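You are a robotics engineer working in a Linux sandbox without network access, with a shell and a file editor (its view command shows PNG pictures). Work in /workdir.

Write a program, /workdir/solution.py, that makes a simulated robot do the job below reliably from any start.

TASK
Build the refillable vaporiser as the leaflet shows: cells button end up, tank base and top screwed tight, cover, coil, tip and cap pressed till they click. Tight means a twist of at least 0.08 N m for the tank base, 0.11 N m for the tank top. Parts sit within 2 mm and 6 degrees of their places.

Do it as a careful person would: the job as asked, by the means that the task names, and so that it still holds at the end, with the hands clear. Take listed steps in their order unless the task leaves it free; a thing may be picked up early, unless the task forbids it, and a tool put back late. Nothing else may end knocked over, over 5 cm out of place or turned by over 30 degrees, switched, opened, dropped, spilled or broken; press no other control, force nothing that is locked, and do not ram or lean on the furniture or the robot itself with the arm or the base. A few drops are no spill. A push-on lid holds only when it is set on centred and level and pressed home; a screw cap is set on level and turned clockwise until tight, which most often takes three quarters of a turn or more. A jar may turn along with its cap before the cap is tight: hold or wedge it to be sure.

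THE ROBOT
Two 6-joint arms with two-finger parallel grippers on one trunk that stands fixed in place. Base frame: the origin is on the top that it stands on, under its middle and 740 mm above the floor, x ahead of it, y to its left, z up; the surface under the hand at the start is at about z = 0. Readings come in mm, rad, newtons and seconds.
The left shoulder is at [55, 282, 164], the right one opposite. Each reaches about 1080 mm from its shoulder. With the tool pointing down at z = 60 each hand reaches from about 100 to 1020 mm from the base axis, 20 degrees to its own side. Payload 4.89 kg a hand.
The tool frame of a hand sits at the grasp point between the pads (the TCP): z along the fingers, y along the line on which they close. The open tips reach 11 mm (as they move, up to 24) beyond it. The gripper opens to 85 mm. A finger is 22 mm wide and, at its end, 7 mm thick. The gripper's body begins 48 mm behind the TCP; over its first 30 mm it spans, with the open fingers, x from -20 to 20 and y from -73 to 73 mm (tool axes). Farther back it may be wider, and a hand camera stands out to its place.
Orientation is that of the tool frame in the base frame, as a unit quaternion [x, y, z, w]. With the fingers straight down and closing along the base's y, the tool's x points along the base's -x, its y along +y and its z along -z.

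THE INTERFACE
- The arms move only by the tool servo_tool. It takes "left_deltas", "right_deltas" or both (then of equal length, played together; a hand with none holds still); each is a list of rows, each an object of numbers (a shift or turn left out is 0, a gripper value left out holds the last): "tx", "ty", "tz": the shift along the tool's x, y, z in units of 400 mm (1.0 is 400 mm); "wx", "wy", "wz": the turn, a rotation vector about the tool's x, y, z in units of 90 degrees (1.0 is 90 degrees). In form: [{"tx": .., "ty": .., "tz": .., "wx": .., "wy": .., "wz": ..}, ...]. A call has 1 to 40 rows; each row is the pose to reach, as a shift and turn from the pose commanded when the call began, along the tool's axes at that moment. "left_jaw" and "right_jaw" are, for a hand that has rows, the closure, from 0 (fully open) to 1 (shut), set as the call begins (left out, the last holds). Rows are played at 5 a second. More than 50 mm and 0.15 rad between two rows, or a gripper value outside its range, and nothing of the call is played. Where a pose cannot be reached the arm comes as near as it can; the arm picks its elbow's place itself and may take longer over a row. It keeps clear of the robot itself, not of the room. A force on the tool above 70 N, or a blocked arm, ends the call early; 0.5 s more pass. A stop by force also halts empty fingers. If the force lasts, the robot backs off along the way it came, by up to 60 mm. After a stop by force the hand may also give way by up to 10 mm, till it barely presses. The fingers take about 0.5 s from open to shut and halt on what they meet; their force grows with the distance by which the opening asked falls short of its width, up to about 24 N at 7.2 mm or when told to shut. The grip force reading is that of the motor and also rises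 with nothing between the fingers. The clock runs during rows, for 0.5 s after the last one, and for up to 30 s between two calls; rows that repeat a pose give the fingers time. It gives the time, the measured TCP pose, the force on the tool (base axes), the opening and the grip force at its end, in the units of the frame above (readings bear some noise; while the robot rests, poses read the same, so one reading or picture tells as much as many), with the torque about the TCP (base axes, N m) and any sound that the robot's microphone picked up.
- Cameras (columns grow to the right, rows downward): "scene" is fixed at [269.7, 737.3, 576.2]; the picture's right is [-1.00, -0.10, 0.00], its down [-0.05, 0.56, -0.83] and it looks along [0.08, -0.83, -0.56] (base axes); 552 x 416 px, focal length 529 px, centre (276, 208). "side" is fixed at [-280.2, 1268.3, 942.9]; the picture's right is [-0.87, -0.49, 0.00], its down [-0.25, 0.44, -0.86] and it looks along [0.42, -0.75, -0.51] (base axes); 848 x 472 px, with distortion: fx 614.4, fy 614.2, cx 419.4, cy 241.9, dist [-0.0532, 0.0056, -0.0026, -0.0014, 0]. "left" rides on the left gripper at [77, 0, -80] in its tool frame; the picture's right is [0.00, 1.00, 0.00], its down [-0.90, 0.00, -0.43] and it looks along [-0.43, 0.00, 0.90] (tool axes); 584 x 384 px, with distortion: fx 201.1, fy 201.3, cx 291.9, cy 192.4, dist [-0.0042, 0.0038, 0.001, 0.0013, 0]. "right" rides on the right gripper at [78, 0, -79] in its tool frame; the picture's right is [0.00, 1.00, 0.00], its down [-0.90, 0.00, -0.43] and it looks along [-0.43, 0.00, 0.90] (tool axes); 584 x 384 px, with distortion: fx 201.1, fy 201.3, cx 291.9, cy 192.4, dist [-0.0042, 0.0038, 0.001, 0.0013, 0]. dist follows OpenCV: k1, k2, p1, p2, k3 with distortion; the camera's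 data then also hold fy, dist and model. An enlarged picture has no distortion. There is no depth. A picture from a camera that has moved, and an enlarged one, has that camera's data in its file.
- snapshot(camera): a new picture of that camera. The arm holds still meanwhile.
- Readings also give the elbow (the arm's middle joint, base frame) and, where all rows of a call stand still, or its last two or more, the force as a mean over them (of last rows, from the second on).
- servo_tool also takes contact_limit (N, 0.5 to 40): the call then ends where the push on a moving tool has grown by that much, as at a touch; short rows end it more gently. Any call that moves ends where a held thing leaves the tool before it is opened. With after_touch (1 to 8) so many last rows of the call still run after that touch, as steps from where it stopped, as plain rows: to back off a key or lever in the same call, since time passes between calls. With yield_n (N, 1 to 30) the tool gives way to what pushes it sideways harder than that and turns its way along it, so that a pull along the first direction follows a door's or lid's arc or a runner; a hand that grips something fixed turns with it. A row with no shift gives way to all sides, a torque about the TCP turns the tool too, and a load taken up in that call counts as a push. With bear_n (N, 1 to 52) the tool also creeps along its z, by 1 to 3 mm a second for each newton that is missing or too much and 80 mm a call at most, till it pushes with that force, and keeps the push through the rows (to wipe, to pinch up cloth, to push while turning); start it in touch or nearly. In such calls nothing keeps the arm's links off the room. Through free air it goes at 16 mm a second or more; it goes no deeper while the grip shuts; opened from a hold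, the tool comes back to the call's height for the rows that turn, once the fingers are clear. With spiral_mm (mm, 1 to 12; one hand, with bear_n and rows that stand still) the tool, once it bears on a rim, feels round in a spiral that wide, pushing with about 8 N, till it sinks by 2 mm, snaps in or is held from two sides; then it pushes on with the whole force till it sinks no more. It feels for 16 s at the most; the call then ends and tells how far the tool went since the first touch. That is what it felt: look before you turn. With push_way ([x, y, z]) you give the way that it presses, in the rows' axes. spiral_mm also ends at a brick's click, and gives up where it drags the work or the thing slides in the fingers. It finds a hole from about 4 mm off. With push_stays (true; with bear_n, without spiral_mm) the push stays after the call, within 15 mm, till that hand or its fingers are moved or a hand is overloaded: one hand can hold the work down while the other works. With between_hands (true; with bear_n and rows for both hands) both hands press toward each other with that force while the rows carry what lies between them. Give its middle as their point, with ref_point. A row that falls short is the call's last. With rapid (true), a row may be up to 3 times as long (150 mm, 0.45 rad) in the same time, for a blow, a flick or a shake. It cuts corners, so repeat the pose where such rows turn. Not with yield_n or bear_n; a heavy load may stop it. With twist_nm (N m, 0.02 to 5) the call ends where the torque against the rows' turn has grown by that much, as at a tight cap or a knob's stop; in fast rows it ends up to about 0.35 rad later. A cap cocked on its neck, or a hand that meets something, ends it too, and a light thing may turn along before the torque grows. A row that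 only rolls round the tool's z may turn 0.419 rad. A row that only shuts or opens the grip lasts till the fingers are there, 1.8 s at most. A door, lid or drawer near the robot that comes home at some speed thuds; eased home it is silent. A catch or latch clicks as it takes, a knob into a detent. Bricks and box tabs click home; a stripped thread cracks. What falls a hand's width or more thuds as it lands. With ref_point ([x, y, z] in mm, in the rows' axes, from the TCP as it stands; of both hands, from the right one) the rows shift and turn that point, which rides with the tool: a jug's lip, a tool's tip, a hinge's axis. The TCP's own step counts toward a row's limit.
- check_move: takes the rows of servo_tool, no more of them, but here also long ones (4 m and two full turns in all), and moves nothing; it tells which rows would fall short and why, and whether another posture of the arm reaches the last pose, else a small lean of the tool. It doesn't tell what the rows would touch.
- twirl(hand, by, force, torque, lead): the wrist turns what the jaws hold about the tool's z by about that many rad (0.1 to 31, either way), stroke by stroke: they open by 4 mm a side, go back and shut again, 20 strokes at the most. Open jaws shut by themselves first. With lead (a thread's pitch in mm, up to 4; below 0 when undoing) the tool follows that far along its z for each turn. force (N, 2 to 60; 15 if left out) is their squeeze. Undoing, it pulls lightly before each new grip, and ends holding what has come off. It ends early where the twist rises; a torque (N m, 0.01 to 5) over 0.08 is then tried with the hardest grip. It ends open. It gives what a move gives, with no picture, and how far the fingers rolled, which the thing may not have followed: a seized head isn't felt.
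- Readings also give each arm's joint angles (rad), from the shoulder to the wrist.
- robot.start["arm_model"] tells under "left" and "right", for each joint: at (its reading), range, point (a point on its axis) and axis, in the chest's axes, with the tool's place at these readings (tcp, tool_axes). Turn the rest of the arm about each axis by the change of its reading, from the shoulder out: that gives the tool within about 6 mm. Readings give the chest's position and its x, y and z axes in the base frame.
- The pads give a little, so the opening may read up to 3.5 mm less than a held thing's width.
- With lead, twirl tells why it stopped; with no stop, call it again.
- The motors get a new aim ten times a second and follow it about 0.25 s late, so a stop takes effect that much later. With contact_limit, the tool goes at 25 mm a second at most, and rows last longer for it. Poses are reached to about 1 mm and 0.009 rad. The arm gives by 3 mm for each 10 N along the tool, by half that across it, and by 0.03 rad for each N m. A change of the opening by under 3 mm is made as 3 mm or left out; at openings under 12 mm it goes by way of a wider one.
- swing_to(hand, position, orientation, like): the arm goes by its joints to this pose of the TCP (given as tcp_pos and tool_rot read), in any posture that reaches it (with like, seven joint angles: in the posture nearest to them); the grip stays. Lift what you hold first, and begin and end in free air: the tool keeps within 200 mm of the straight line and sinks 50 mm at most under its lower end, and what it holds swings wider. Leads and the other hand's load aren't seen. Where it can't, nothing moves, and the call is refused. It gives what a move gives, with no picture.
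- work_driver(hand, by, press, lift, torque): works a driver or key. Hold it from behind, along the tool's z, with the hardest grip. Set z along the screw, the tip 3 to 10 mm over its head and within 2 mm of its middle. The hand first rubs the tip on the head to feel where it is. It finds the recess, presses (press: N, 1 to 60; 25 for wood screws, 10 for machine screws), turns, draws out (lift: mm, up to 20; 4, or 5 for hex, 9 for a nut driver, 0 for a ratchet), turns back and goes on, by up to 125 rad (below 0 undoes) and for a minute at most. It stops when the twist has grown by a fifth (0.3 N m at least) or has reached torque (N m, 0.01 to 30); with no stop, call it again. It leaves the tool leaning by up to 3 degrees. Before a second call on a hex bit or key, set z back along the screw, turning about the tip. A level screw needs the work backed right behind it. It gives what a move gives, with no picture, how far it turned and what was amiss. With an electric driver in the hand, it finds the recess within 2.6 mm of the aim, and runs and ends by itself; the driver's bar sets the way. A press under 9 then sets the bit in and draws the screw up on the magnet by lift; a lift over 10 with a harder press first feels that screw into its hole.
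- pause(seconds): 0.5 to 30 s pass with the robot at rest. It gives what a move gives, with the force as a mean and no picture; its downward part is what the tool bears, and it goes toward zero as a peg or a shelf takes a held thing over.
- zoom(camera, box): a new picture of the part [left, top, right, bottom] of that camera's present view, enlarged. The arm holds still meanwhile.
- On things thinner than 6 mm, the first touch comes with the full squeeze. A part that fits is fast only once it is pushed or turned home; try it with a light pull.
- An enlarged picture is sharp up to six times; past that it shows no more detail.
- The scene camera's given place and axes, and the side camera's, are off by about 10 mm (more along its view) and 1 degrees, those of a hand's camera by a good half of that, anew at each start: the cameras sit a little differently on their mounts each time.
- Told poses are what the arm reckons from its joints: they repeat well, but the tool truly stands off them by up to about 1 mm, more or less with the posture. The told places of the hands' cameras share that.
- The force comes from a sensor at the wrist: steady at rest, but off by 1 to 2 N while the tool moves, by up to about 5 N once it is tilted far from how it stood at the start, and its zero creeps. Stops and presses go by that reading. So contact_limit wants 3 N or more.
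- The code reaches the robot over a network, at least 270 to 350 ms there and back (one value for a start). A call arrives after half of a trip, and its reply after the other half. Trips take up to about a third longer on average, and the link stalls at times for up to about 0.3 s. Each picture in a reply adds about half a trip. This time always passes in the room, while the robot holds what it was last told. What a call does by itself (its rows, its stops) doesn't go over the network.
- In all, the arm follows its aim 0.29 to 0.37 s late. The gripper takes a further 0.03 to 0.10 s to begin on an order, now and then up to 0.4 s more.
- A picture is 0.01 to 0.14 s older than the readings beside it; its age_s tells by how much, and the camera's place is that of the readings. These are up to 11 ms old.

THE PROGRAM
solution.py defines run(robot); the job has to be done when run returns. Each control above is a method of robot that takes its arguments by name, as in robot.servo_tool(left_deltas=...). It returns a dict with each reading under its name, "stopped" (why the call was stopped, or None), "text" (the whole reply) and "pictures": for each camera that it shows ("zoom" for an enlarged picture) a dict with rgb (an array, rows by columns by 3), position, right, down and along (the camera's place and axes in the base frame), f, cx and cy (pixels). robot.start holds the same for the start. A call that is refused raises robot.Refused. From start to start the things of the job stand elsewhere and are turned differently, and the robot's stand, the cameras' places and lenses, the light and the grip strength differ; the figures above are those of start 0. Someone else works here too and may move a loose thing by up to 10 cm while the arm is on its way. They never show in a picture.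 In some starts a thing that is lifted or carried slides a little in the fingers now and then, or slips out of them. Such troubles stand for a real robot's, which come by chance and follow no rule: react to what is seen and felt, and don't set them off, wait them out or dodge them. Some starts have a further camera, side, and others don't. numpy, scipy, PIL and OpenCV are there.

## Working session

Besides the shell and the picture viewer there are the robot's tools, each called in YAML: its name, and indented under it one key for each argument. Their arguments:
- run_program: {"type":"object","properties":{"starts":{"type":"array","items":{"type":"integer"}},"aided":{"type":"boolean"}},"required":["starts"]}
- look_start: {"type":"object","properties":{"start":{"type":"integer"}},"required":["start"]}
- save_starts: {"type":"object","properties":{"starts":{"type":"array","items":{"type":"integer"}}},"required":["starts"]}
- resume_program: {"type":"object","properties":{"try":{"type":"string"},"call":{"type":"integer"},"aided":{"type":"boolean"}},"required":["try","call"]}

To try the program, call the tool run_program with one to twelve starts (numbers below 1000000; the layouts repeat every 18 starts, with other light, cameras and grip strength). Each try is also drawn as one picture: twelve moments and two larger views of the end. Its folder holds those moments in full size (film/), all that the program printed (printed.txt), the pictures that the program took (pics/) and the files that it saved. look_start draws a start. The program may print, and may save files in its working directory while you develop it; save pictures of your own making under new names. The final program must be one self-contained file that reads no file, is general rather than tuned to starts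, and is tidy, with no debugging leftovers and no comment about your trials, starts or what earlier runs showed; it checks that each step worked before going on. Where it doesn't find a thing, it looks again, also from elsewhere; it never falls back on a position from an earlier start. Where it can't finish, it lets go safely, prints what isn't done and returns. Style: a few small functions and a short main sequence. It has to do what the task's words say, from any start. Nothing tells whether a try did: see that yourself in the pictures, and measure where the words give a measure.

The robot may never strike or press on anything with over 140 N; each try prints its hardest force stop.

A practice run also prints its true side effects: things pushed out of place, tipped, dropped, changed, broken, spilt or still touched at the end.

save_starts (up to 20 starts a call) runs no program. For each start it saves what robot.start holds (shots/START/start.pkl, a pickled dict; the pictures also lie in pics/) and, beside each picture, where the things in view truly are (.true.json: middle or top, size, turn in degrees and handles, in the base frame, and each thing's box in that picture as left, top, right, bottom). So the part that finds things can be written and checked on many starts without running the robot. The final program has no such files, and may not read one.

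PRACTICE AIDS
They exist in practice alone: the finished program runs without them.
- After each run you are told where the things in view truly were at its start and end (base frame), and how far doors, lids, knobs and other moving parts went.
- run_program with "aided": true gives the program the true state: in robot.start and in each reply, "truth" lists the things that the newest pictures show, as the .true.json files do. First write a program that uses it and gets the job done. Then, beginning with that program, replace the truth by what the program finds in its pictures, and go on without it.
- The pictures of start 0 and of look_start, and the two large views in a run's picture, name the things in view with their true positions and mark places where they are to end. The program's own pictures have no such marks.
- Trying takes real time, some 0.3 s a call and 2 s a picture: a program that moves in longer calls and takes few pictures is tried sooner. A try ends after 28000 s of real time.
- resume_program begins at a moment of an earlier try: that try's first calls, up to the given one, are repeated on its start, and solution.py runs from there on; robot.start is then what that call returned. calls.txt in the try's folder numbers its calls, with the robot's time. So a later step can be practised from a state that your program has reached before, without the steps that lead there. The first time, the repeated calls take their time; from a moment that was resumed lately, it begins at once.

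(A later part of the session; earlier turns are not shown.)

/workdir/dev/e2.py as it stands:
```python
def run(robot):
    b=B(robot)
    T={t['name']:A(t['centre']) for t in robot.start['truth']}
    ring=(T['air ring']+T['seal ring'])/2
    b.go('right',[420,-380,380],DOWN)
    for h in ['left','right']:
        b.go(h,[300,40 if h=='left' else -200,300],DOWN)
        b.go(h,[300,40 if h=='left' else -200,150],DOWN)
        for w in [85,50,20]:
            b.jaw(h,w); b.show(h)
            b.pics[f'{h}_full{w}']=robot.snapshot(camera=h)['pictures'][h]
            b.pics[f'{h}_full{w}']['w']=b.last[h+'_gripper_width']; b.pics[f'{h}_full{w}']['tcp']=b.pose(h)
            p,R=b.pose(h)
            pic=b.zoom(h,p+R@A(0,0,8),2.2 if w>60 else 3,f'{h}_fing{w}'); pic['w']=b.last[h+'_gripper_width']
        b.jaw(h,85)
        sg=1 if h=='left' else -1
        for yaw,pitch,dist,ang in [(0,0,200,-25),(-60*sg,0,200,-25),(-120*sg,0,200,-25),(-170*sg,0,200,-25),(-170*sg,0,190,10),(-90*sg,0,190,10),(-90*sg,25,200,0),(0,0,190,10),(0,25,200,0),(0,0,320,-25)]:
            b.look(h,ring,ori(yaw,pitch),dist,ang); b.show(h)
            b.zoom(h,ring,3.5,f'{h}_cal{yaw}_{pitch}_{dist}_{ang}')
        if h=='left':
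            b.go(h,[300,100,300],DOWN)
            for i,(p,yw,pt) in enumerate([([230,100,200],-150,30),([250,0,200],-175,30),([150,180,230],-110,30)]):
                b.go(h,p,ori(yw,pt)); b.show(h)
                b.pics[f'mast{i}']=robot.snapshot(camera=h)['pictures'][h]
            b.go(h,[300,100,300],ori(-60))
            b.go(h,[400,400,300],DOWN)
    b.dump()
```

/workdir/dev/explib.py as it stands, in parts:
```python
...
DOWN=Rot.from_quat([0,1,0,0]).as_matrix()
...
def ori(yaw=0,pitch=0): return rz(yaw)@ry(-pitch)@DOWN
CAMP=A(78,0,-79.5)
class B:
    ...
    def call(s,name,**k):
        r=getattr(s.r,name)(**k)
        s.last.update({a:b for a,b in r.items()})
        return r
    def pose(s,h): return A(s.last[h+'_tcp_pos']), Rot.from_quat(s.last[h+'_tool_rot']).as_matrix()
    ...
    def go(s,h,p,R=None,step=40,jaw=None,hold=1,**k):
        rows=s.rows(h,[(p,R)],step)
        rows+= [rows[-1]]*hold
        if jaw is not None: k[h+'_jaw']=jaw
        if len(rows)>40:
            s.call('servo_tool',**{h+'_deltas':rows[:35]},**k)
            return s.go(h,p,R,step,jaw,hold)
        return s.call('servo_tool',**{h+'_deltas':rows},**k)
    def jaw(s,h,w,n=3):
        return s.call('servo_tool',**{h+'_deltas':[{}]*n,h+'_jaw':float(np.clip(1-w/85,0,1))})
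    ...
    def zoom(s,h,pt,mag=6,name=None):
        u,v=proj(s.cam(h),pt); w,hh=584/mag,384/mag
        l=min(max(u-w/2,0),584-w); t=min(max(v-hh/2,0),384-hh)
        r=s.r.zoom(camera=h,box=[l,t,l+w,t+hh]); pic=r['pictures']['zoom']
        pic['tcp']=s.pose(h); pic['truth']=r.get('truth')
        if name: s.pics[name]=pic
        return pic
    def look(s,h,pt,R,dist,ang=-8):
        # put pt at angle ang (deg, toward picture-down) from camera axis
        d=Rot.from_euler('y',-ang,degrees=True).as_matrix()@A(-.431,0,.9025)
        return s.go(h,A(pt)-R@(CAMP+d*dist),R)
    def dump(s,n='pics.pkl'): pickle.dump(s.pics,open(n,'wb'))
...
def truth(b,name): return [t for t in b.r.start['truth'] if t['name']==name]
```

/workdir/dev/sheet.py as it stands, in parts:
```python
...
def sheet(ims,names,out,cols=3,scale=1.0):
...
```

View /workdir/pics/a.png

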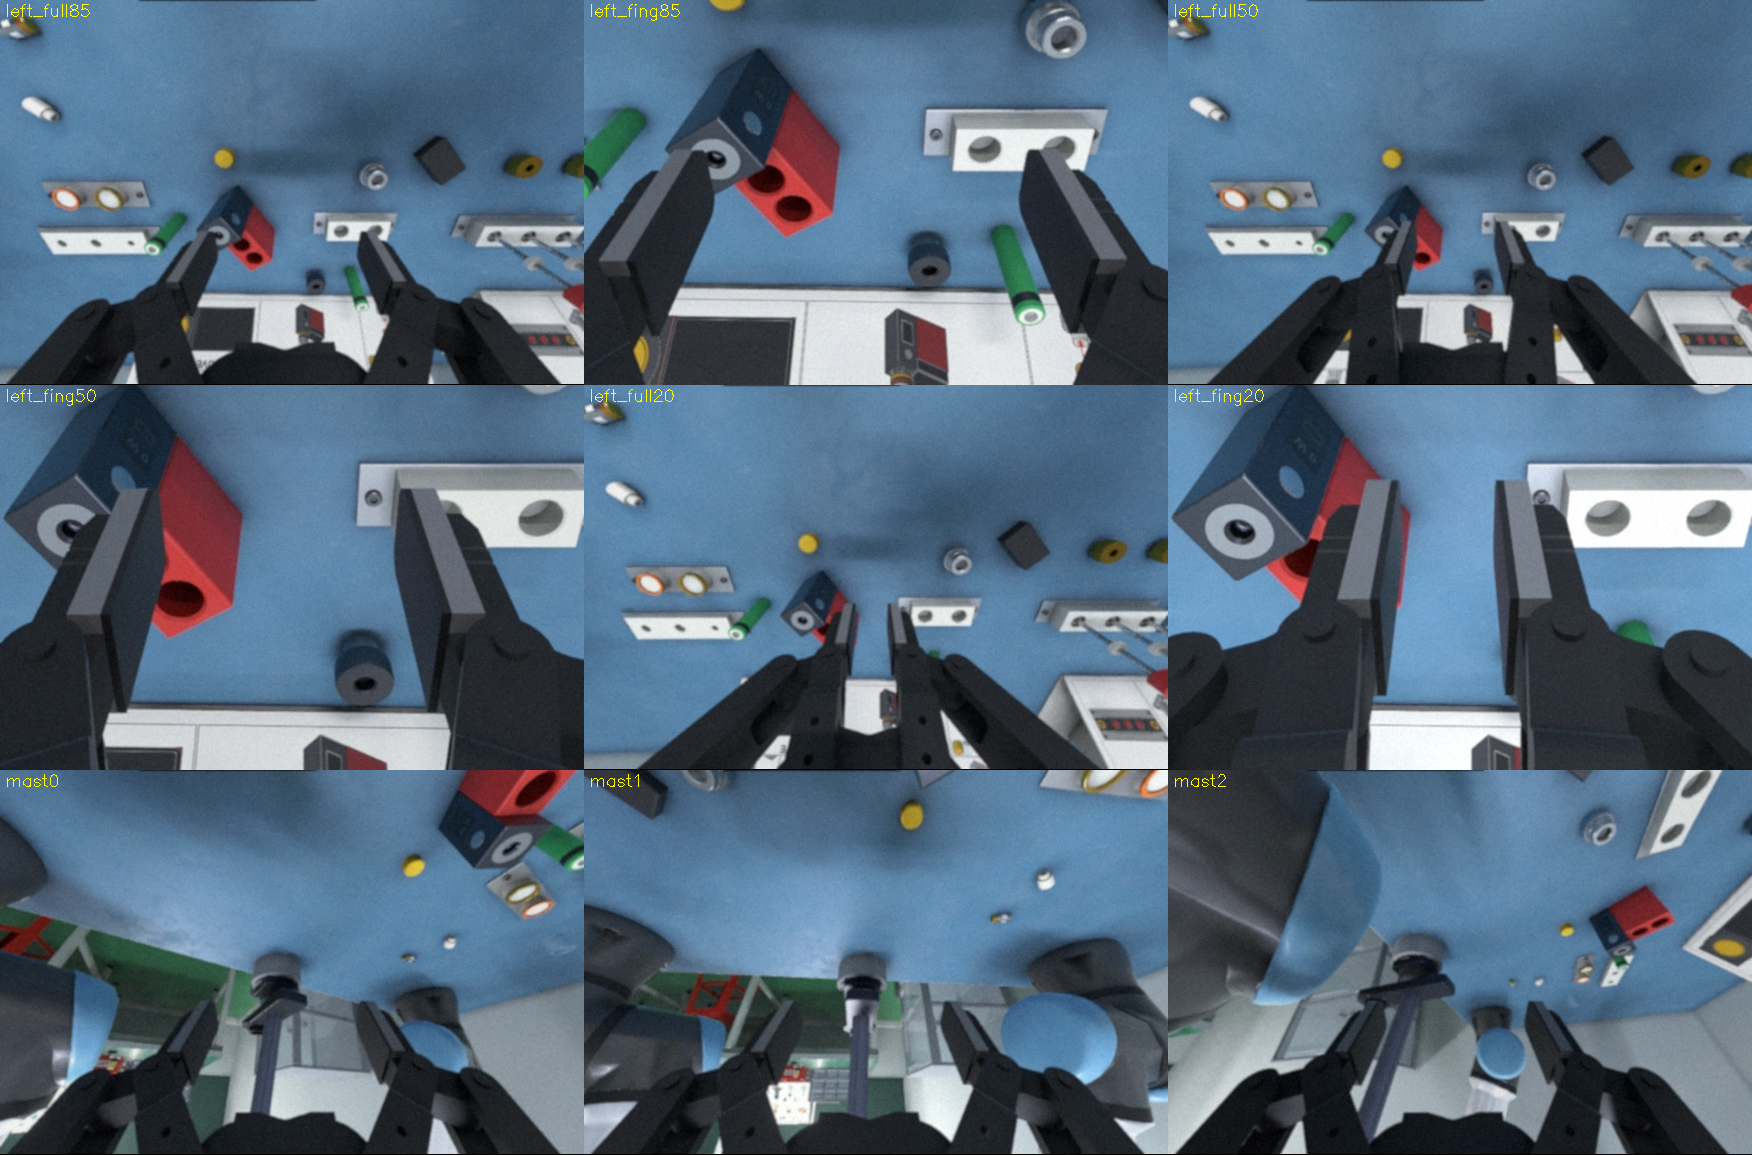

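```bash
cd /workdir; python3 - <<'E'
import pickle,numpy as np
from scipy.spatial.transform import Rotation as Rot
np.set_printoptions(precision=3,suppress=True,linewidth=150)
for s in range(0,18,3):
    st=pickle.load(open(f'shots/{s}/start.pkl','rb'))
    for h in ['left','right']:
        p=st['pictures'][h]; R=Rot.from_quat(st[h+'_tool_rot']).as_matrix(); Ra=np.array(st['arm_model'][h]['tool_axes']).T
        C=np.c_[p['right'],p['down'],p['along']]
        print(s,h,R.T@(p['position']-st[h+'_tcp_pos']),Rot.from_matrix(R.T@C).as_euler('zyx',degrees=True),Rot.from_matrix(Ra.T@C).as_euler('zyx',degrees=True))
p=pickle.load(open('runs/005_start3/pics.pkl','rb'))
for k,q in p.items():
    if 'tcp' in q and 'cal' in k:
        t,R=q['tcp']; C=np.c_[q['right'],q['down'],q['along']]
        print(k,R.T@(q['position']-t),Rot.from_matrix(R.T@C).as_euler('zyx',degrees=True),q['f'],q['cx'],q['cy'],q['rgb'].shape)
E
```

```text
0 left [ 78.699  -0.357 -79.8  ] [ 89.968 -25.537  -0.036] [ 90.031 -25.492  -0.06 ]
0 right [ 78.4  -0.9 -79.3] [ 90.053 -25.517  -0.058] [ 90.041 -25.5    -0.046]
3 left [ 77.3   1.3 -79.6] [ 89.96  -25.581   0.076] [ 89.96  -25.581   0.059]
3 right [ 77.3   0.3 -80. ] [ 89.947 -25.545   0.058] [ 89.972 -25.568   0.063]
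6 left [ 78.36    0.    -79.943] [ 89.895 -25.524  -0.103] [ 89.921 -25.472  -0.057]
6 right [ 77.441  -0.565 -80.053] [ 89.917 -25.508  -0.132] [ 89.911 -25.485  -0.066]
9 left [ 78.3     0.36  -79.999] [ 89.87  -25.519  -0.101] [ 89.857 -25.525  -0.089]
9 right [ 77.361  -0.505 -79.844] [ 89.949 -25.526  -0.022] [ 89.866 -25.509  -0.063]
12 left [ 75.359  -0.8   -79.649] [ 89.97  -25.457  -0.037] [ 89.958 -25.44   -0.008]
12 right [ 76.24    0.5   -79.953] [ 89.967 -25.428  -0.025] [ 89.942 -25.434  -0.013]
15 left [ 76.86   -0.96  -79.845] [ 90.066 -25.519  -0.01 ] [ 90.016 -25.496  -0.009]
15 right [ 76.8  -0.2 -80.1] [ 90.02  -25.499  -0.005] [ 90.02  -25.499   0.001]
left_cal0_0_200_-25 [ 77.2     1.86  -79.996] [ 89.963 -25.555   0.19 ] 701.8 292.6 520.3 (385, 584, 3)
left_cal-60_0_200_-25 [ 78.168   1.016 -79.82 ] [ 89.938 -25.714  -0.024] 701.6 294.4 519.2 (385, 584, 3)
left_cal-120_0_200_-25 [ 78.177  -0.84  -79.76 ] [ 89.86  -25.53   -0.169] 701.8 292.6 521.9 (385, 584, 3)
left_cal-170_0_200_-25 [ 77.054  -1.837 -79.788] [ 89.852 -25.369  -0.106] 702.2 294.9 520.4 (385, 584, 3)
left_cal-170_0_190_10 [ 76.726  -1.442 -79.406] [ 89.982 -25.341  -0.143] 703.2 292.3 69.0 (385, 584, 3)
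left_cal-90_0_190_10 [ 78.628   0.145 -79.378] [ 90.051 -25.656  -0.086] 703.5 288.8 66.5 (385, 584, 3)
left_cal-90_25_200_0 [ 78.148   0.039 -80.145] [ 90.038 -25.481  -0.138] 702.6 295.4 192.8 (385, 584, 3)
left_cal0_0_190_10 [ 77.037   1.614 -80.151] [ 90.034 -25.577   0.115] 703.2 293.2 68.0 (385, 584, 3)
left_cal0_25_200_0 [ 76.924   1.562 -79.818] [ 89.942 -25.489   0.073] 702.9 290.5 195.0 (385, 584, 3)
left_cal0_0_320_-25 [ 77.303   1.345 -79.4  ] [ 89.896 -25.666   0.019] 701.8 292.9 521.9 (385, 584, 3)
right_cal0_0_200_-25 [ 77.46    0.5   -79.845] [ 89.938 -25.683   0.046] 702.6 293.2 520.8 (385, 584, 3)
right_cal60_0_200_-25 [ 76.698   0.818 -79.909] [ 90.003 -25.553   0.179] 702.2 293.8 522.1 (385, 584, 3)
right_cal120_0_200_-25 [ 76.333   0.146 -79.768] [ 89.969 -25.406   0.101] 701.8 292.1 519.1 (385, 584, 3)
right_cal170_0_200_-25 [ 76.349  -0.329 -79.718] [ 90.005 -25.33   -0.069] 702.6 291.7 521.7 (385, 584, 3)
right_cal170_0_190_10 [ 76.465  -0.169 -80.013] [ 90.034 -25.268  -0.001] 703.2 293.2 71.2 (385, 584, 3)
right_cal90_0_190_10 [ 76.522   0.511 -79.996] [ 89.883 -25.43    0.057] 703.2 289.5 67.4 (385, 584, 3)
right_cal90_25_200_0 [ 76.556   0.39  -79.826] [ 89.969 -25.362  -0.001] 702.9 293.3 192.7 (385, 584, 3)
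right_cal0_0_190_10 [ 77.56    0.1   -79.945] [ 89.949 -25.593   0.034] 703.2 294.5 68.0 (385, 584, 3)
right_cal0_25_200_0 [ 77.519   0.286 -80.203] [ 89.942 -25.591   0.021] 702.9 291.9 194.0 (385, 584, 3)
right_cal0_0_320_-25 [ 77.686   0.49  -80.335] [ 89.885 -25.697   0.049] 701.8 292.1 517.1 (385, 584, 3)
```

```bash
cd /workdir; cat > dev/vis0.py <<'E'
import numpy as np, cv2
from scipy.spatial.transform import Rotation as Rot
from scipy.ndimage import gaussian_filter1d
A=lambda *a: np.array(a[0] if len(a)==1 else a,float)
def unit(v): return v/np.linalg.norm(v,axis=-1,keepdims=True)
def rv(v): return Rot.from_rotvec(v).as_matrix()
class View:
    def __init__(s,pic,mount=None):
        s.rgb=np.asarray(pic['rgb']); s.f=pic['f']; s.c=A(pic['cx'],pic['cy'])
        s.R0=Rot.from_matrix(np.c_[pic['right'],pic['down'],pic['along']]).as_matrix(); s.p0=A(pic['position'])
        s.img=cv2.GaussianBlur(s.rgb.astype('f4'),(0,0),1.0)
        s.set(np.zeros(6) if mount is None else mount)
    def set(s,m): s.eye=s.p0+s.R0@m[:3]; s.R=s.R0@rv(m[3:]/200)
    def project(s,P):
        d=(P-s.eye)@s.R
        return s.c+s.f*d[...,:2]/d[...,2:]-0.5
    def ray(s,uv):
        uv=(A(uv)+0.5-s.c)/s.f
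        return np.concatenate([uv,np.ones_like(uv[...,:1])],-1)@s.R.T
    def at(s,uv,z):
        r=s.ray(uv); return s.eye+r*((z-s.eye[2])/r[...,2:])
    def sample(s,uv):
        return cv2.remap(s.img,uv[...,0].astype('f4'),uv[...,1].astype('f4'),cv2.INTER_LINEAR,borderMode=cv2.BORDER_REPLICATE)
    def edge_offsets(s,uv,n,reach):
        t=np.arange(-reach-1,reach+1.01,0.5); tang=n[:,::-1]*[1,-1]
        prof=sum(s.sample(uv[:,None]+n[:,None]*t[None,:,None]+k*tang[:,None]) for k in(-1.5,0,1.5))/3
        g=np.linalg.norm(prof[:,2:]-prof[:,:-2],axis=2); t=t[1:-1]
        peak=np.zeros_like(g,bool); peak[:,1:-1]=(g[:,1:-1]>=g[:,2:])&(g[:,1:-1]>g[:,:-2])
        k=np.argmax(peak*g/(g+3)*np.exp(-0.5*(t/(0.7*reach))**2),1).clip(1,len(t)-2); i=np.arange(len(k))
        a,b,c=g[i,k-1],g[i,k],g[i,k+1]
        off=t[k]+0.25*np.clip((a-c)/np.minimum(a-2*b+c,-1e-6),-2,2)
        h,w=s.img.shape[:2]
        ok=peak[i,k]&(uv[:,0]>2)&(uv[:,0]<w-3)&(uv[:,1]>2)&(uv[:,1]<h-3)
        return off,ok*b*b/(b*b+9)
class Turned:
    """profile: closed polygon (r,z)"""
    def __init__(s,profile): s.prof=A(profile)
    def inside(s,P):
        r=np.hypot(P[...,0],P[...,1]); z=P[...,2]; res=np.zeros(r.shape,bool)
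        for (r0,z0),(r1,z1) in zip(s.prof,np.roll(s.prof,-1,0)):
            if z0!=z1: res^=((z0>z)!=(z1>z))&(r<r0+(z-z0)*(r1-r0)/(z1-z0))
        return res
    def edges(s,eye,gap=1.0):
        P,T=[],[]
        for r,z in s.prof:
            if r>0:
                a=np.linspace(0,2*np.pi,int(6.3*r/gap),endpoint=False)
                P.append(np.c_[r*np.cos(a),r*np.sin(a),a*0+z]); T.append(np.c_[-np.sin(a),np.cos(a),a*0])
        d,az=np.hypot(*eye[:2]),np.arctan2(eye[1],eye[0])
        for (r0,z0),(r1,z1) in zip(s.prof[:-1],s.prof[1:]):
            if z1-z0>1.5 and r0>0:
                c=(r0+(eye[2]-z0)*(r1-r0)/(z1-z0))/max(d,1e-6)
                if abs(c)<1:
                    for a in az+np.arccos(c)*A(1,-1):
                        p0,p1=A(r0*np.cos(a),r0*np.sin(a),z0),A(r1*np.cos(a),r1*np.sin(a),z1)
                        k=np.arange(0.5,z1-z0,gap)[:,None]/(z1-z0)
                        P.append(p0+k*(p1-p0)); T.append(np.tile(unit(p1-p0),(len(k),1)))
        P,T=np.vstack(P),np.vstack(T)
        steps=np.r_[0.4,0.8,np.arange(1.5,40,1.2)]
        hid=s.inside(P[:,None]+unit(eye-P)[:,None]*steps[None,:,None]).any(1)
        return P[~hid],T[~hid]
def drawn(v,shape,p,R):
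    P,T=shape.edges(R.T@(v.eye-p)); P=P@R.T+p; T=T@R.T
    uv=v.project(P); t=unit(v.project(P+0.1*T)-uv+1e-9)
    return P,uv,t[:,::-1]*[1,-1]
def coarse(v,shape,p,R,reach,step=2):
    P,uv,n=drawn(v,shape,p,R)
    g=cv2.GaussianBlur(v.img,(0,0),step*0.6); gx=cv2.Sobel(g,-1,1,0)/8; gy=cv2.Sobel(g,-1,0,1)/8
    k=np.arange(-reach,reach+1,step); S=np.stack(np.meshgrid(k,k),-1).reshape(-1,2)
    q=(uv[None]+S[:,None]).astype('f4')
    f=lambda im: cv2.remap(im,q[...,0],q[...,1],cv2.INTER_LINEAR)
    m=np.linalg.norm(f(gx)*n[:,:1]+f(gy)*n[:,1:],axis=2); t=np.linalg.norm(f(gx)*n[:,1:]-f(gy)*n[:,:1],axis=2)
    sc=(np.maximum(m-t,0)/(m+3)).mean(1); i=sc.argmax()
    return v.at(v.project(p)+S[i],p[2]),sc[i]
def overlay(v,items,scale=1):
    im=cv2.resize(v.rgb[:,:,::-1],None,fx=scale,fy=scale,interpolation=cv2.INTER_CUBIC)
    for shape,p,R in items:
        for q in drawn(v,shape,p,R)[1]:
            x,y=((q+.5)*scale).astype(int)
            if 0<=x<im.shape[1] and 0<=y<im.shape[0]: im[y,x]=(255,0,255)
    return im
def ring(ri,ro,h,c): return Turned([(ri+c,0),(ro-c,0),(ro,c),(ro,h-c),(ro-c,h),(ri+c,h),(ri,h-c),(ri,c)])
E
cat > dev/cal1.py <<'E'
import sys,pickle; sys.path.insert(0,'dev')
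from vis0 import *; from sheet import sheet
from scipy.optimize import least_squares
np.set_printoptions(precision=3,suppress=True,linewidth=150)
I=np.eye(3)
NOM=np.c_[A(0,1,0),A(-np.cos(np.radians(25.5)),0,-np.sin(np.radians(25.5))),A(-np.sin(np.radians(25.5)),0,np.cos(np.radians(25.5)))]
for run,air in [('005_start3',A(334,-179,14)),('005_start15',A(284,-179,14))]:
  pics=pickle.load(open(f'runs/{run}/pics.pkl','rb'))
  for h in ['left','right']:
   for mode in ['cam','tcp']:
    vs=[]
    for k,q in pics.items():
        if k.startswith(h+'_cal'):
            v=View(q)
            if mode=='tcp':
                t,R=q['tcp']; v.p0=t+R@A(77,0,-80); v.R0=R@NOM; v.set(np.zeros(6))
            vs.append(v)
    dims=A(11.5,14.5,4,.6,13.1,15.5,7,.5)
    shapes=[ring(*dims[:4]),ring(*dims[4:])]; ps=[air-A(0,52,0),air]
    obs=[[v.project(coarse(v,s,p,I,40)[0]) for s,p in zip(shapes,ps)] for v in vs]
    def res0(x):
        r=[]
        for v,o in zip(vs,obs):
            v.set(x[:6]); r+=[v.project(x[6:9])-o[0],v.project(x[9:12])-o[1]]
        return np.concatenate(r)
    x=least_squares(res0,np.r_[np.zeros(6),ps[0],ps[1]],loss='soft_l1').x
    for reach in [4,3,2]:
        data=[]
        for v in vs:
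            v.set(x[:6])
            for j in range(2):
                p=x[6+3*j:9+3*j]; P,uv,n=drawn(v,shapes[j],p,I); off,w=v.edge_offsets(uv,n,reach)
                data.append((v,j,P-p,uv+n*off[:,None],n,w))
        def res(x):
            r=[]
            for v,j,P,uv,n,w in data:
                v.set(x[:6]); r.append(((v.project(P+x[6+3*j:9+3*j])-uv)*n).sum(1)*w)
            return np.concatenate(r)
        x=least_squares(res,x,loss='soft_l1').x
    # per view residual shift
    sh=[]
    for v,j,P,uv,n,w in data:
        v.set(x[:6]); r=((v.project(P+x[6+3*j:9+3*j])-uv)*n).sum(1)
        sh.append(np.linalg.lstsq(n*w[:,None],r*w,rcond=None)[0]*200/v.f)
    sh=A(sh).reshape(-1,2,2).mean(1)
    print(run,h,mode,x,'rms shift mm',np.sqrt((sh**2).mean()).round(3))
    if h=='left' and mode=='cam' and run=='005_start3':
        sheet([overlay(v,[(shapes[j],x[6+3*j:9+3*j],I) for j in range(2)],2)[200:570,250:920] for v in vs[:9]],range(9),'pics/a.png',3)
    pickle.dump(x,open(f'dev/cal_{run}_{h}_{mode}.pkl','wb'))
E
python3 dev/cal1.py
```

```text
005_start3 left cam [   1.805    0.062   -6.911   -0.256    1.43     0.435  334.306 -229.856   14.432  334.373 -177.772   13.752] rms shift mm 0.063
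005_start3 left tcp [   1.62     0.065   -7.259   -0.47     1.631   -0.066  333.938 -231.116   15.088  333.923 -179.031   14.365] rms shift mm 0.061
005_start3 right cam [  -5.649   -2.009   -0.526   -2.16    -1.635   -1.726  333.676 -230.892   14.738  333.666 -178.614   14.276] rms shift mm 0.064
005_start3 right tcp [  -5.084   -2.209   -0.524   -2.505   -2.098   -1.946  333.651 -231.066   15.087  333.685 -178.859   14.788] rms shift mm 0.065
005_start15 left cam [  -3.182   -0.934   -1.877   -1.259   -2.064    0.088  282.84  -231.889   14.289  283.085 -179.748   13.57 ] rms shift mm 0.073
005_start15 left tcp [  -4.274   -0.259   -2.381   -1.048   -0.99    -0.16   282.784 -230.836   15.37   282.884 -178.703   14.56 ] rms shift mm 0.079
005_start15 right cam [   0.462   -2.767    2.271   -0.956   -1.474   -0.707  284.421 -231.501   14.927  284.466 -179.184   14.473] rms shift mm 0.067
005_start15 right tcp [   1.337   -3.633    2.278   -1.781   -2.301   -0.528  283.852 -231.22    14.91   283.947 -178.937   14.6  ] rms shift mm 0.063
```

View /workdir/pics/a.png

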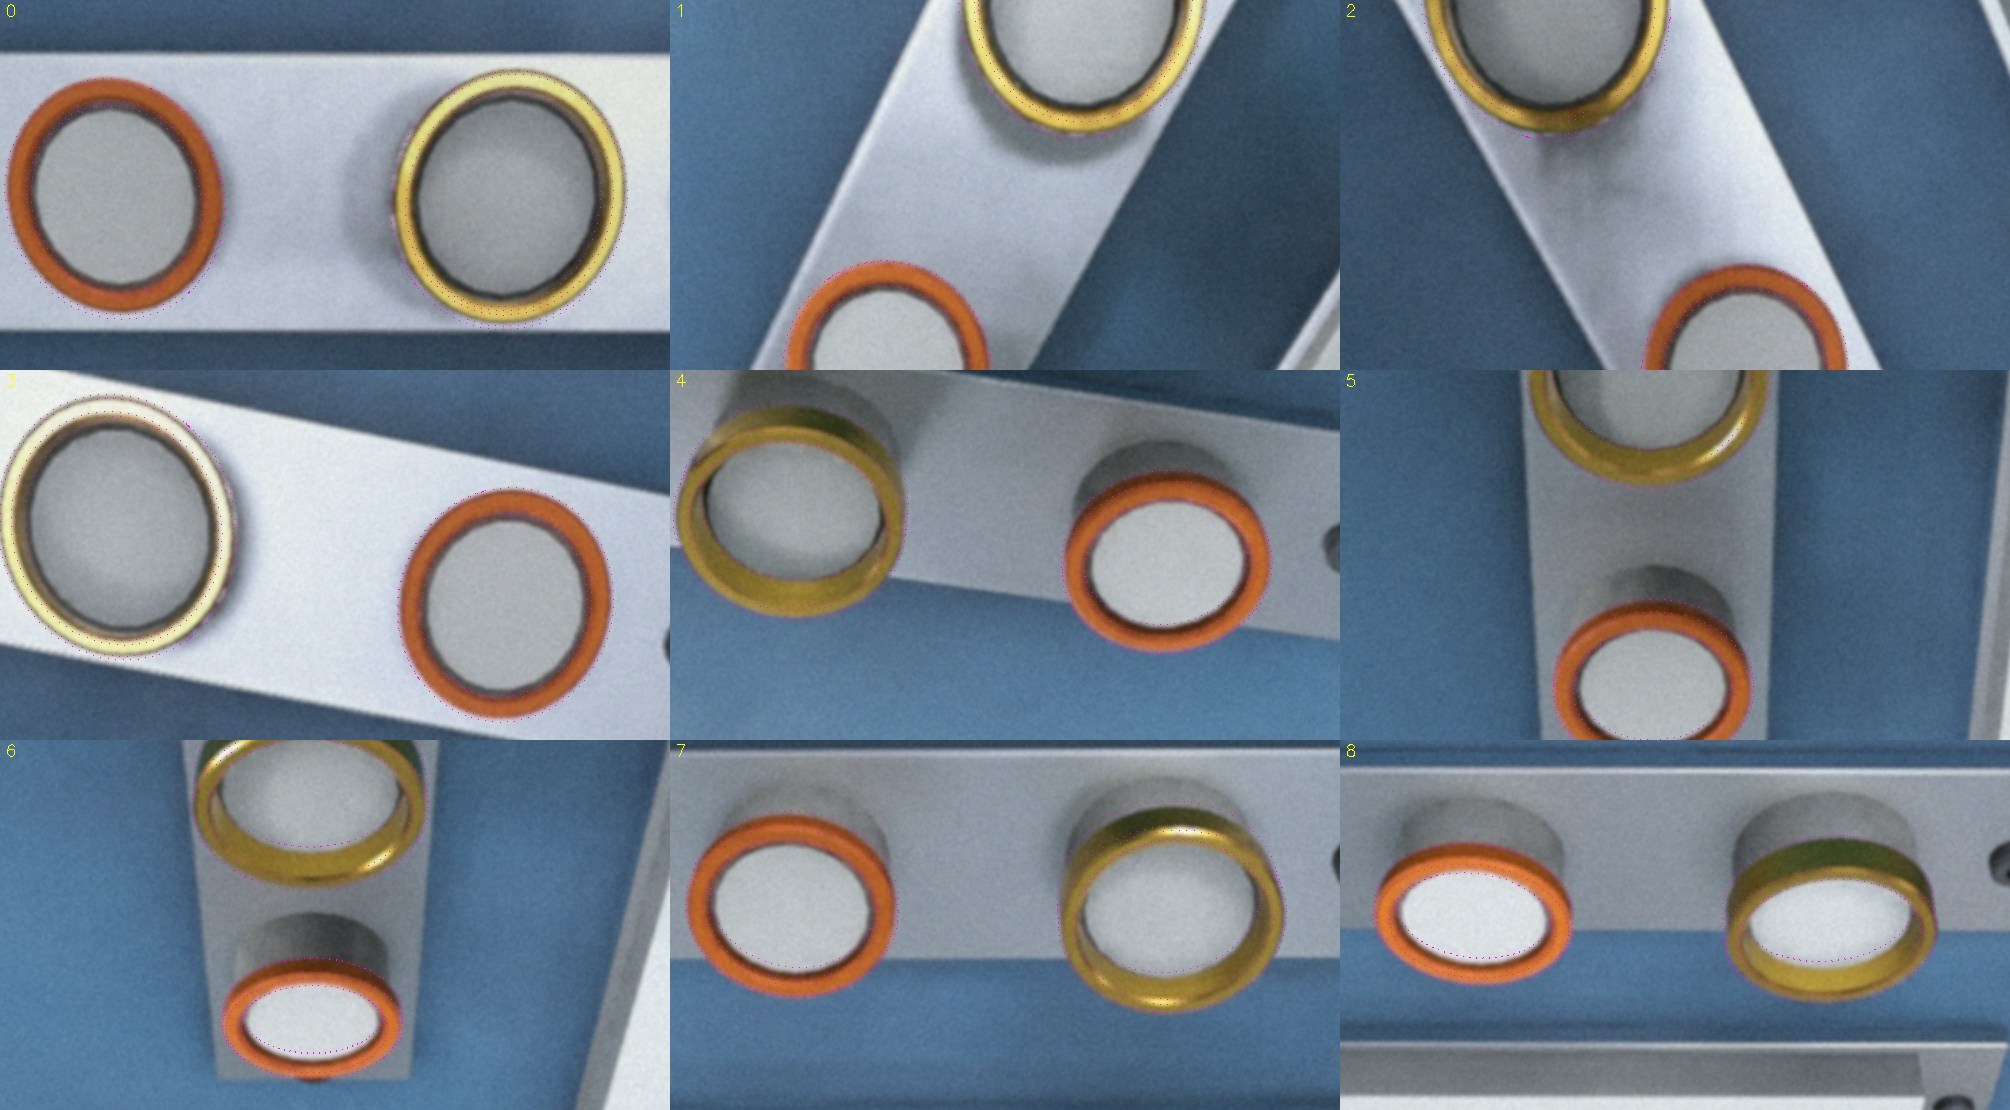

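```bash
cd /workdir; cat > dev/cal2.py <<'E'
import sys,pickle; sys.path.insert(0,'dev')
from vis0 import *; from sheet import sheet
from scipy.optimize import least_squares
np.set_printoptions(precision=2,suppress=True,linewidth=150)
I=np.eye(3)
NOM=np.c_[A(0,1,0),A(-np.cos(np.radians(25.5)),0,-np.sin(np.radians(25.5))),A(-np.sin(np.radians(25.5)),0,np.cos(np.radians(25.5)))]
def tipz(w): return np.sqrt(57.5**2-(37-(85.4-w)/2)**2)-33
def pads(w,d):
    hx,th,dz,L,dy=d
    P,T=[],[]
    for s in(-1,1):
        y0,y1,z1=s*(w/2+dy),s*(w/2+dy+th),tipz(w)+dz; z0=z1-L
        for a,b,n in [((hx,y0,z1),(hx,y1,z1),6),((hx,y0,z0),(hx,y0,z1),24),((hx,y1,z0),(hx,y1,z1),24),((hx,y0,z0),(hx,y1,z0),6),((hx,y0,z1),(-hx,y0,z1),16),((-hx,y0,z1),(-hx,y0,z0),24)]:
            a,b=A(a),A(b); k=np.linspace(.15,.85,n)[:,None]
            P.append(a+k*(b-a)); T.append(np.tile(unit(b-a),(n,1)))
    return np.vstack(P),np.vstack(T)
ims=[]
for run in ['005_start3','005_start15']:
  pics=pickle.load(open(f'runs/{run}/pics.pkl','rb'))
  for h in ['left','right']:
    m=pickle.load(open(f'dev/cal_{run}_{h}_tcp.pkl','rb'))[:6]; m2=pickle.load(open(f'dev/cal_{run}_{h}_cam.pkl','rb'))[:6]
    vs=[]
    for w in [85,50,20]:
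        q=pics[f'{h}_fing{w}']; v=View(q); v.p0=A(77,0,-80); v.R0=NOM; v.set(m); v.w=q['w']; vs.append(v)
    for free in ['shape','mount']:
      x=np.r_[m,11,5,0,37.5,0] if free=='shape' else np.r_[m,11,5.0,-0.3,37.5,0]
      idx=np.arange(6,11) if free=='shape' else np.arange(6)
      for reach in [10,6,4,3,2]:
        data=[]
        for v in vs:
            v.set(x[:6]); P,T=pads(v.w,x[6:]); uv=v.project(P); t=unit(v.project(P+.1*T)-uv); n=t[:,::-1]*[1,-1]
            off,w=v.edge_offsets(uv,n,reach); data.append((v,uv+n*off[:,None],n,w))
        def res(y):
            z=x.copy(); z[idx]=y; r=[]
            for v,uv,n,w in data:
                v.set(z[:6]); r.append(((v.project(pads(v.w,z[6:])[0])-uv)*n).sum(1)*w)
            return np.concatenate(r)
        s=least_squares(res,x[idx],loss='soft_l1'); x[idx]=s.x
      print(run,h,free,x,np.sqrt((s.fun**2).mean()).round(2))
      if free=='shape' and h=='left':
        for v in vs:
            v.set(x[:6]); im=cv2.resize(np.clip(v.rgb[:,:,::-1]*1.6,0,255).astype('u1'),None,fx=2,fy=2)
            for q in v.project(pads(v.w,x[6:])[0]): cv2.circle(im,tuple(((q+.5)*2).astype(int)),1,(255,0,255))
            ims.append(im[150:680,:640])
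    print('     cam-mode',m2)
sheet(ims,range(9),'pics/a.png',3)
E
python3 dev/cal2.py
```

```text
005_start3 left shape [ 1.62  0.07 -7.26 -0.47  1.63 -0.07 10.99  6.73 -1.54 36.99  0.09] 0.68
005_start3 left mount [-3.93 -2.09 -3.07 -6.96  9.3  -3.66 11.    5.   -0.3  37.5   0.  ] 0.92
     cam-mode [ 1.8   0.06 -6.91 -0.26  1.43  0.44]
005_start3 right shape [-5.08 -2.21 -0.52 -2.5  -2.1  -1.95 11.06  6.66 -0.82 37.21  0.22] 0.77
005_start3 right mount [-5.07 -2.02  0.66 -2.83 -2.29 -1.87 11.    5.   -0.3  37.5   0.  ] 0.47
     cam-mode [-5.65 -2.01 -0.53 -2.16 -1.64 -1.73]
005_start15 left shape [-4.27 -0.26 -2.38 -1.05 -0.99 -0.16 11.14  6.67 -1.4  37.11  0.07] 0.6
005_start15 left mount [-4.29  0.71 -1.39  1.06 -0.96 -0.08 11.    5.   -0.3  37.5   0.  ] 0.27
     cam-mode [-3.18 -0.93 -1.88 -1.26 -2.06  0.09]
005_start15 right shape [ 1.34 -3.63  2.28 -1.78 -2.3  -0.53 10.85  6.89 -3.27 34.42 -0.18] 0.67
005_start15 right mount [ 0.18 -2.41  3.81 -0.65 -1.1  -0.46 11.    5.   -0.3  37.5   0.  ] 0.38
     cam-mode [ 0.46 -2.77  2.27 -0.96 -1.47 -0.71]
```

View /workdir/pics/a.png

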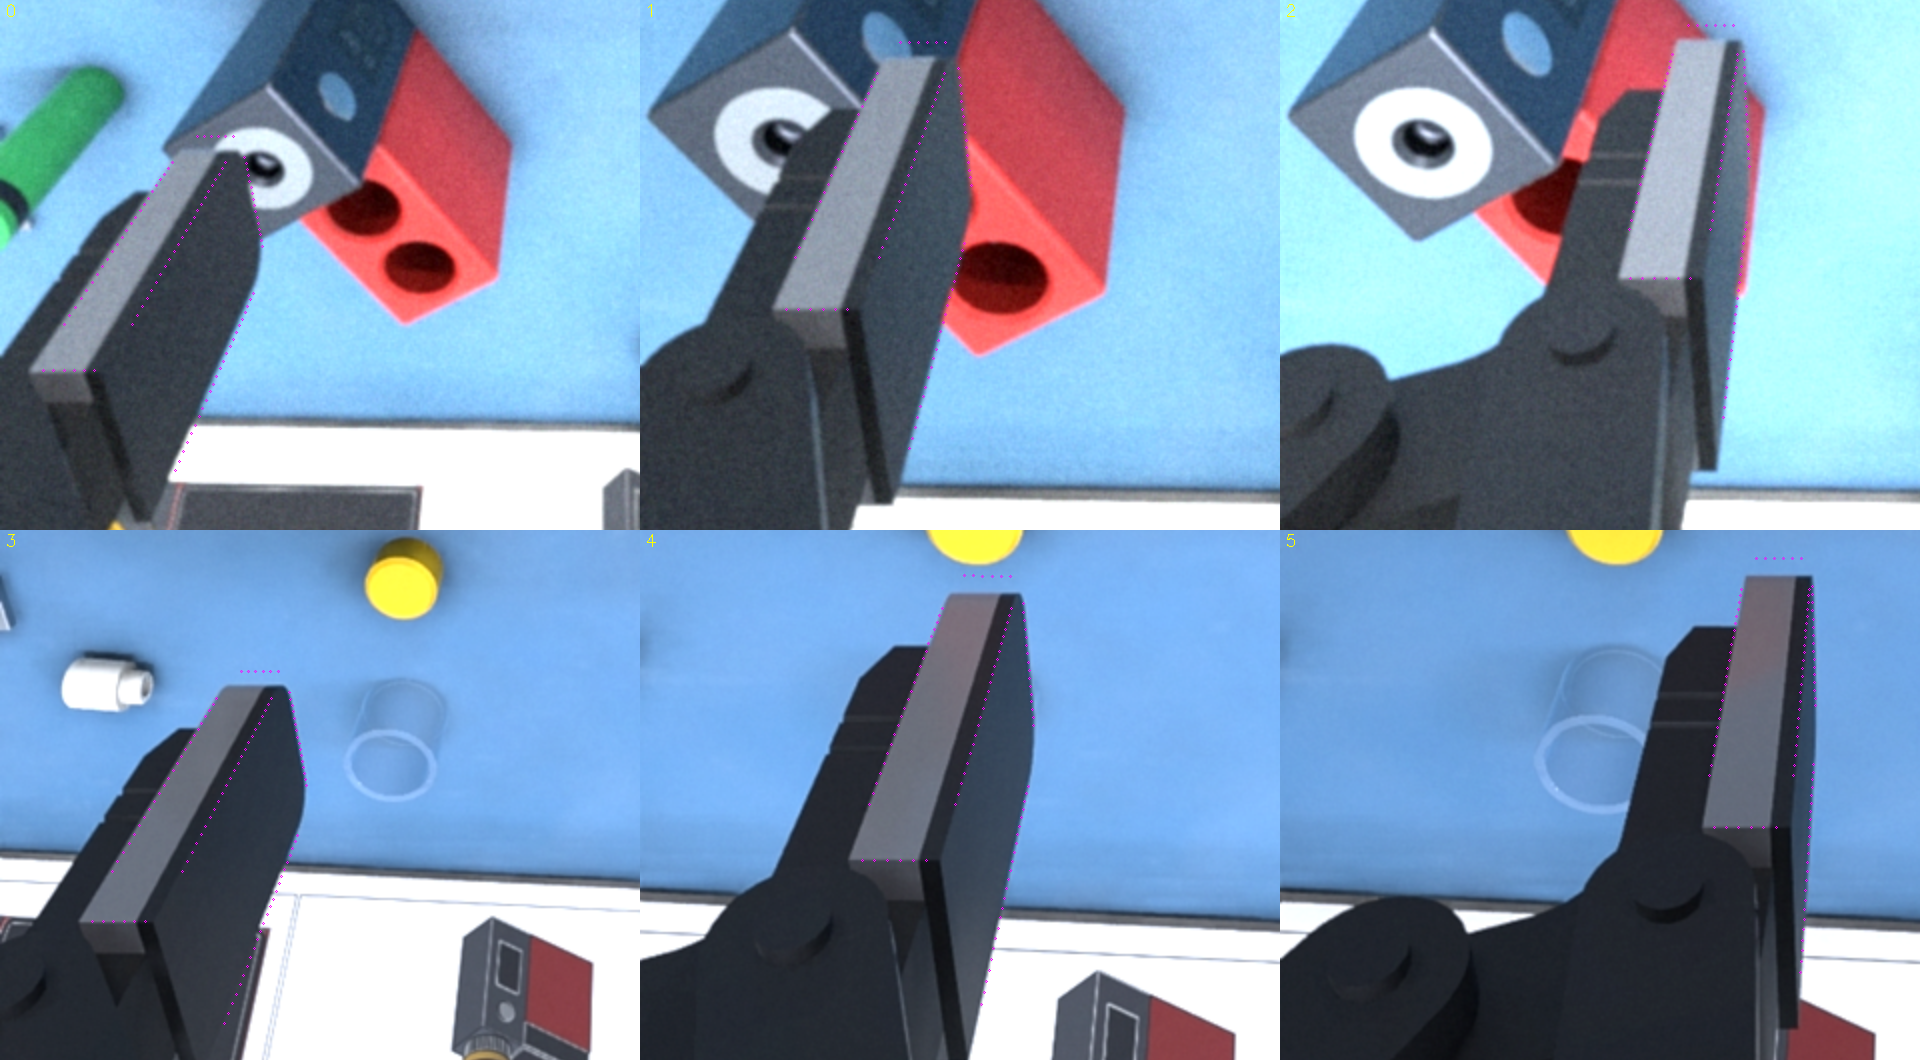

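```bash
cd /workdir
cat > dev/kin.py <<'E'
def fk(q,side):
    q0,q1,q3,q4,q5,q6=q
    e,n,z=A(np.cos(q0),np.sin(q0),0),A(-np.sin(q0),np.cos(q0),0),A(0,0,1)
    base=A(60,-420,164); phi=q1+q3-q4
    u,d=np.cos(phi)*e-np.sin(phi)*z,-np.sin(phi)*e-np.cos(phi)*z
    t=np.sin(q5)*d+np.cos(q5)*n
    el=base+7*n+425*(np.sin(q1)*e+np.cos(q1)*z)
    w1=el+392*(np.sin(q1+q3)*e+np.cos(q1+q3)*z); w3=w1+127*n+100*u
    x=-np.cos(q6)*u+np.sin(q6)*np.cross(t,-u)
    m=A(1,-side,1); x,t=x*m,t*m
    return w3*m+242*t,np.c_[x,np.cross(t,x),t],el*m,w1*m
def ik(p,R,side):
    m=A(1,-side,1); x,t=R[:,0]*m,R[:,2]*m; w=p*m-242*t-A(60,-420,164)
    rho=np.hypot(*w[:2])
    if rho<140: return None
    r=np.sqrt(rho**2-134**2); q0=np.arctan2(w[1],w[0])-np.arctan2(134,r)
    e,n,z=A(np.cos(q0),np.sin(q0),0),A(-np.sin(q0),np.cos(q0),0),A(0,0,1)
    q5=np.arccos(np.clip(t@n,-1,1)); phi=np.arctan2(-t@e,-t[2]); u=np.cos(phi)*e-np.sin(phi)*z
    a,b=r-100*np.cos(phi),w[2]+100*np.sin(phi); c=(a*a+b*b-425**2-392**2)/(2*425*392)
    if abs(c)>1: return None
    q3=np.arccos(c); q1=np.arctan2(a,b)-np.arctan2(392*np.sin(q3),425+392*c)
    return A(q0,q1,q3,q1+q3-phi,q5,np.arctan2(x@np.cross(t,-u),-x@u))
E
python3 - <<'E'
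import pickle
exec(open('dev/explib.py').read()); exec(open('dev/kin.py').read())
np.set_printoptions(precision=3,suppress=True,linewidth=150)
for s in range(0,18,4):
    st=pickle.load(open(f'shots/{s}/start.pkl','rb'))
    for h,sd in [('left',1),('right',-1)]:
        q=np.delete(st[h+'_joint angles'],2); p,R,el,_=fk(q,sd)
        print(p-st[h+'_tcp_pos'],el-st[h+'_elbow'],ik(A(st[h+'_tcp_pos']),Rot.from_quat(st[h+'_tool_rot']).as_matrix(),sd)-q)
print(ik(A(440,80.2,229.5),Rot.from_quat([0.0, 0.976, -0.001, 0.218]).as_matrix(),1),[0.576, -0.061, 0.0, 2.1, 2.416, 1.805, 0.531])
for a in [([246,-205,95],ori(0,7),1),([105.5,-44.9,102.1],ori(90,8),-1)]:
    q=ik(A(a[0]),a[1],a[2]); print(q,fk(q,a[2])[2:])
R=ori(90,64.5); d=Rot.from_euler('y',15,degrees=True).as_matrix()@A(-.431,0,.9025)
p=A(330,100,250)-R@(CAMP+d*200); q=ik(p,R,-1); print(p,q,fk(q,-1)[2:])
R=ori(60,64.5); p=A(330,100,250)-R@(CAMP+d*200); q=ik(p,R,-1); print(p,q,fk(q,-1)[2:])
E
```

```text
[-0.257  0.06  -0.374] [ 0.441 -0.137  0.247] [ 0.     0.001 -0.002 -0.001 -0.     0.   ]
[ 0.577 -0.605 -0.064] [ 0.065 -0.107 -0.102] [ 0.001 -0.     0.    -0.    -0.    -0.001]
[ 0.102  0.176 -0.43 ] [ 0.517 -0.476 -0.33 ] [-0.    -0.    -0.001 -0.001 -0.001 -0.   ]
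[-0.566 -0.422  0.33 ] [-1.03   0.524 -0.53 ] [ 0.001  0.001 -0.     0.001 -0.001 -0.   ]
[-0.203 -0.414 -0.319] [-0.206  0.226 -0.105] [-0.001  0.    -0.001 -0.001 -0.     0.001]
[ 0.079  0.065 -0.251] [-0.026  0.115  0.193] [-0.    -0.    -0.    -0.001 -0.    -0.   ]
[ 0.093 -0.163  0.034] [ 0.258  0.237 -0.369] [-0.001 -0.     0.    -0.001 -0.001 -0.001]
[-0.214 -0.07   0.038] [0.373 0.089 0.287] [-0.     0.001 -0.     0.    -0.001 -0.   ]
[ 0.265  0.15  -0.074] [-0.328 -0.104  0.381] [ 0. -0.  0. -0. -0.  0.]
[0.584 0.025 0.492] [-0.433 -0.116 -0.202] [-0.    -0.     0.001 -0.001 -0.    -0.   ]
[ 0.575 -0.061  2.099  2.415  1.803  0.531] [0.576, -0.061, 0.0, 2.1, 2.416, 1.805, 0.531]
[1.116 0.488 1.647 2.189 1.68  1.113] (array([141.199, 238.043, 539.463]), array([286.723, -59.501, 329.809]))
[ 1.039 -0.197  2.463  2.387  1.5   -0.528] (array([  11.864, -487.969,  580.818]), array([ 164.579, -228.56 ,  329.722]))
[330.     12.1   337.854] [ 0.27  -0.284  2.328  2.554  0.516 -1.   ] (array([ -56.568, -444.965,  571.998]), array([ 279.699, -351.997,  393.266]))
[286.05   23.876 337.854] [ 0.642 -0.303  2.459  3.248  1.207 -0.183] (array([ -45.76 , -490.357,  569.634]), array([ 216.013, -294.577,  353.279]))
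```

```bash
cd /workdir; cat >> dev/explib.py <<'E'
def tipz(w): return np.sqrt(57.5**2-(37-(85.4-w)/2)**2)-33
def tr(b,name,i=0): return A(truth(b,name)[i]['centre'])
def calviews(b,h,ring,yaws):
    for yaw,pitch,dist,ang in [(yaws[0],0,200,-25),(yaws[1],0,200,-25),(yaws[1],0,190,10),(yaws[2],0,200,-25),(yaws[2],0,190,10),(yaws[0],20,200,0),(yaws[0],0,300,-25)]:
        b.look(h,ring,ori(yaw,pitch),dist,ang)
        b.zoom(h,ring,3.5,f'{h}_cal{yaw}_{pitch}_{dist}_{ang}')
E
cat > dev/e3.py <<'E'
def run(robot):
    b=B(robot)
    ring=(tr(b,'air ring')+tr(b,'seal ring'))/2
    b.go('left',[400,400,330],DOWN)
    b.go('right',[400,-200,330],DOWN)
    calviews(b,'right',ring,[0,80,160])
    b.go('right',[420,-300,400],DOWN)
    b.go('left',[330,100,300],DOWN)
    calviews(b,'left',ring,[0,-80,-160])
    h='left'
    b.go(h,[300,50,200],ori(-60))
    for d in [(0,0,0),(.3,0,0),(.3,0,0),(-.3,0,0),(0,.5,0),(0,-.5,0),(0,0,-1),(0,0,-20),(0,0,20),(30,0,0),(-30,0,0)]:
        p,R=b.pose(h)
        b.call('servo_tool',left_deltas=[dict(zip(['tx','ty','tz'],map(float,R.T@A(d)/400)))]*2); b.show(h,str(d))
        b.call('pause',seconds=0.5); b.show(h,'   pause')
    b.go(h,[330,300,250],ori(-90))
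    show=A(330,100,200)
    b.go('right',[420,-200,350],ori(80,30))
    for name,w,ztip,yaw in [('battery cell',18,50,-60),('cell cover',32,8,-86),('tank base',30,8,-60),('air ring',31,17,0),('seal ring',29,15.5,0),('tank tube',28,16,-90),('tank top',30,17,-90),('dust cap',21,8,-60),('heating coil',12,1,30),('drip tip',15,1,-33)]:
        c=tr(b,name) if name!='battery cell' else A(272,200,33)
        R=ori(yaw)
        if name in('heating coil','drip tip'):
            b.look(h,c,R,150,-25); b.zoom(h,c,6,name+'_top')
            b.look(h,c,ori(yaw+90 if yaw<0 else yaw-90),150,-25); b.zoom(h,c,6,name+'_top2')
            b.go(h,[c[0],c[1],150],R); continue
        b.go('right',[450,-380,420],ori(0,0))
        b.go(h,[c[0],c[1],150],R,jaw=1-(w+14)/85)
        b.go(h,[c[0],c[1],ztip+tipz(w)],R,step=20)
        b.jaw(h,w-8); b.show(h,name); pg,Rg=b.pose(h)
        b.go(h,[c[0],c[1],200],R,step=30)
        b.go(h,show,ori(-90)); b.show(h,'up')
        off=pg[2]-(c[2] if name!='battery cell' else 55)
        pt=show-A(0,0,off)
        b.zoom(h,pt,5,name+'_own')['other']=b.pose(h)
        b.go('right',[380,-150,330],ori(80,50))
        b.look('right',pt,ori(90,70),190,-8); b.show('right')
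        b.zoom('right',pt,6,name+'_side')['other']=b.pose(h)
        Rt=ori(-90,50)
        b.go(h,pt-Rt[:,2]*off+A(0,40,0),Rt)
        b.zoom('right',pt+A(0,40,0),6,name+'_under')['other']=b.pose(h)
        b.go('right',[380,-150,330],ori(80,50))
        b.go('right',[450,-380,420],ori(0,0))
        b.go(h,[c[0],c[1],200],R)
        b.go(h,pg+A(0,0,10),R); b.go(h,pg+A(0,0,-2),R,contact_limit=3); b.show(h,'down')
        b.jaw(h,w+14)
        b.go(h,[c[0],c[1],150],R)
    c=tr(b,'vaporiser body')
    b.jaw(h,85)
    for i,(yaw,pitch,ang) in enumerate([(-58,0,-25),(-148,0,-25),(-58,0,10),(-148,0,10)]):
        b.look(h,c+A(0,0,30),ori(yaw,pitch),200,ang); b.zoom(h,c+A(0,0,30),3,f'body{i}')
    b.dump()
E
cat dev/explib.py dev/e3.py > solution.py
```

```text
(no output)
```

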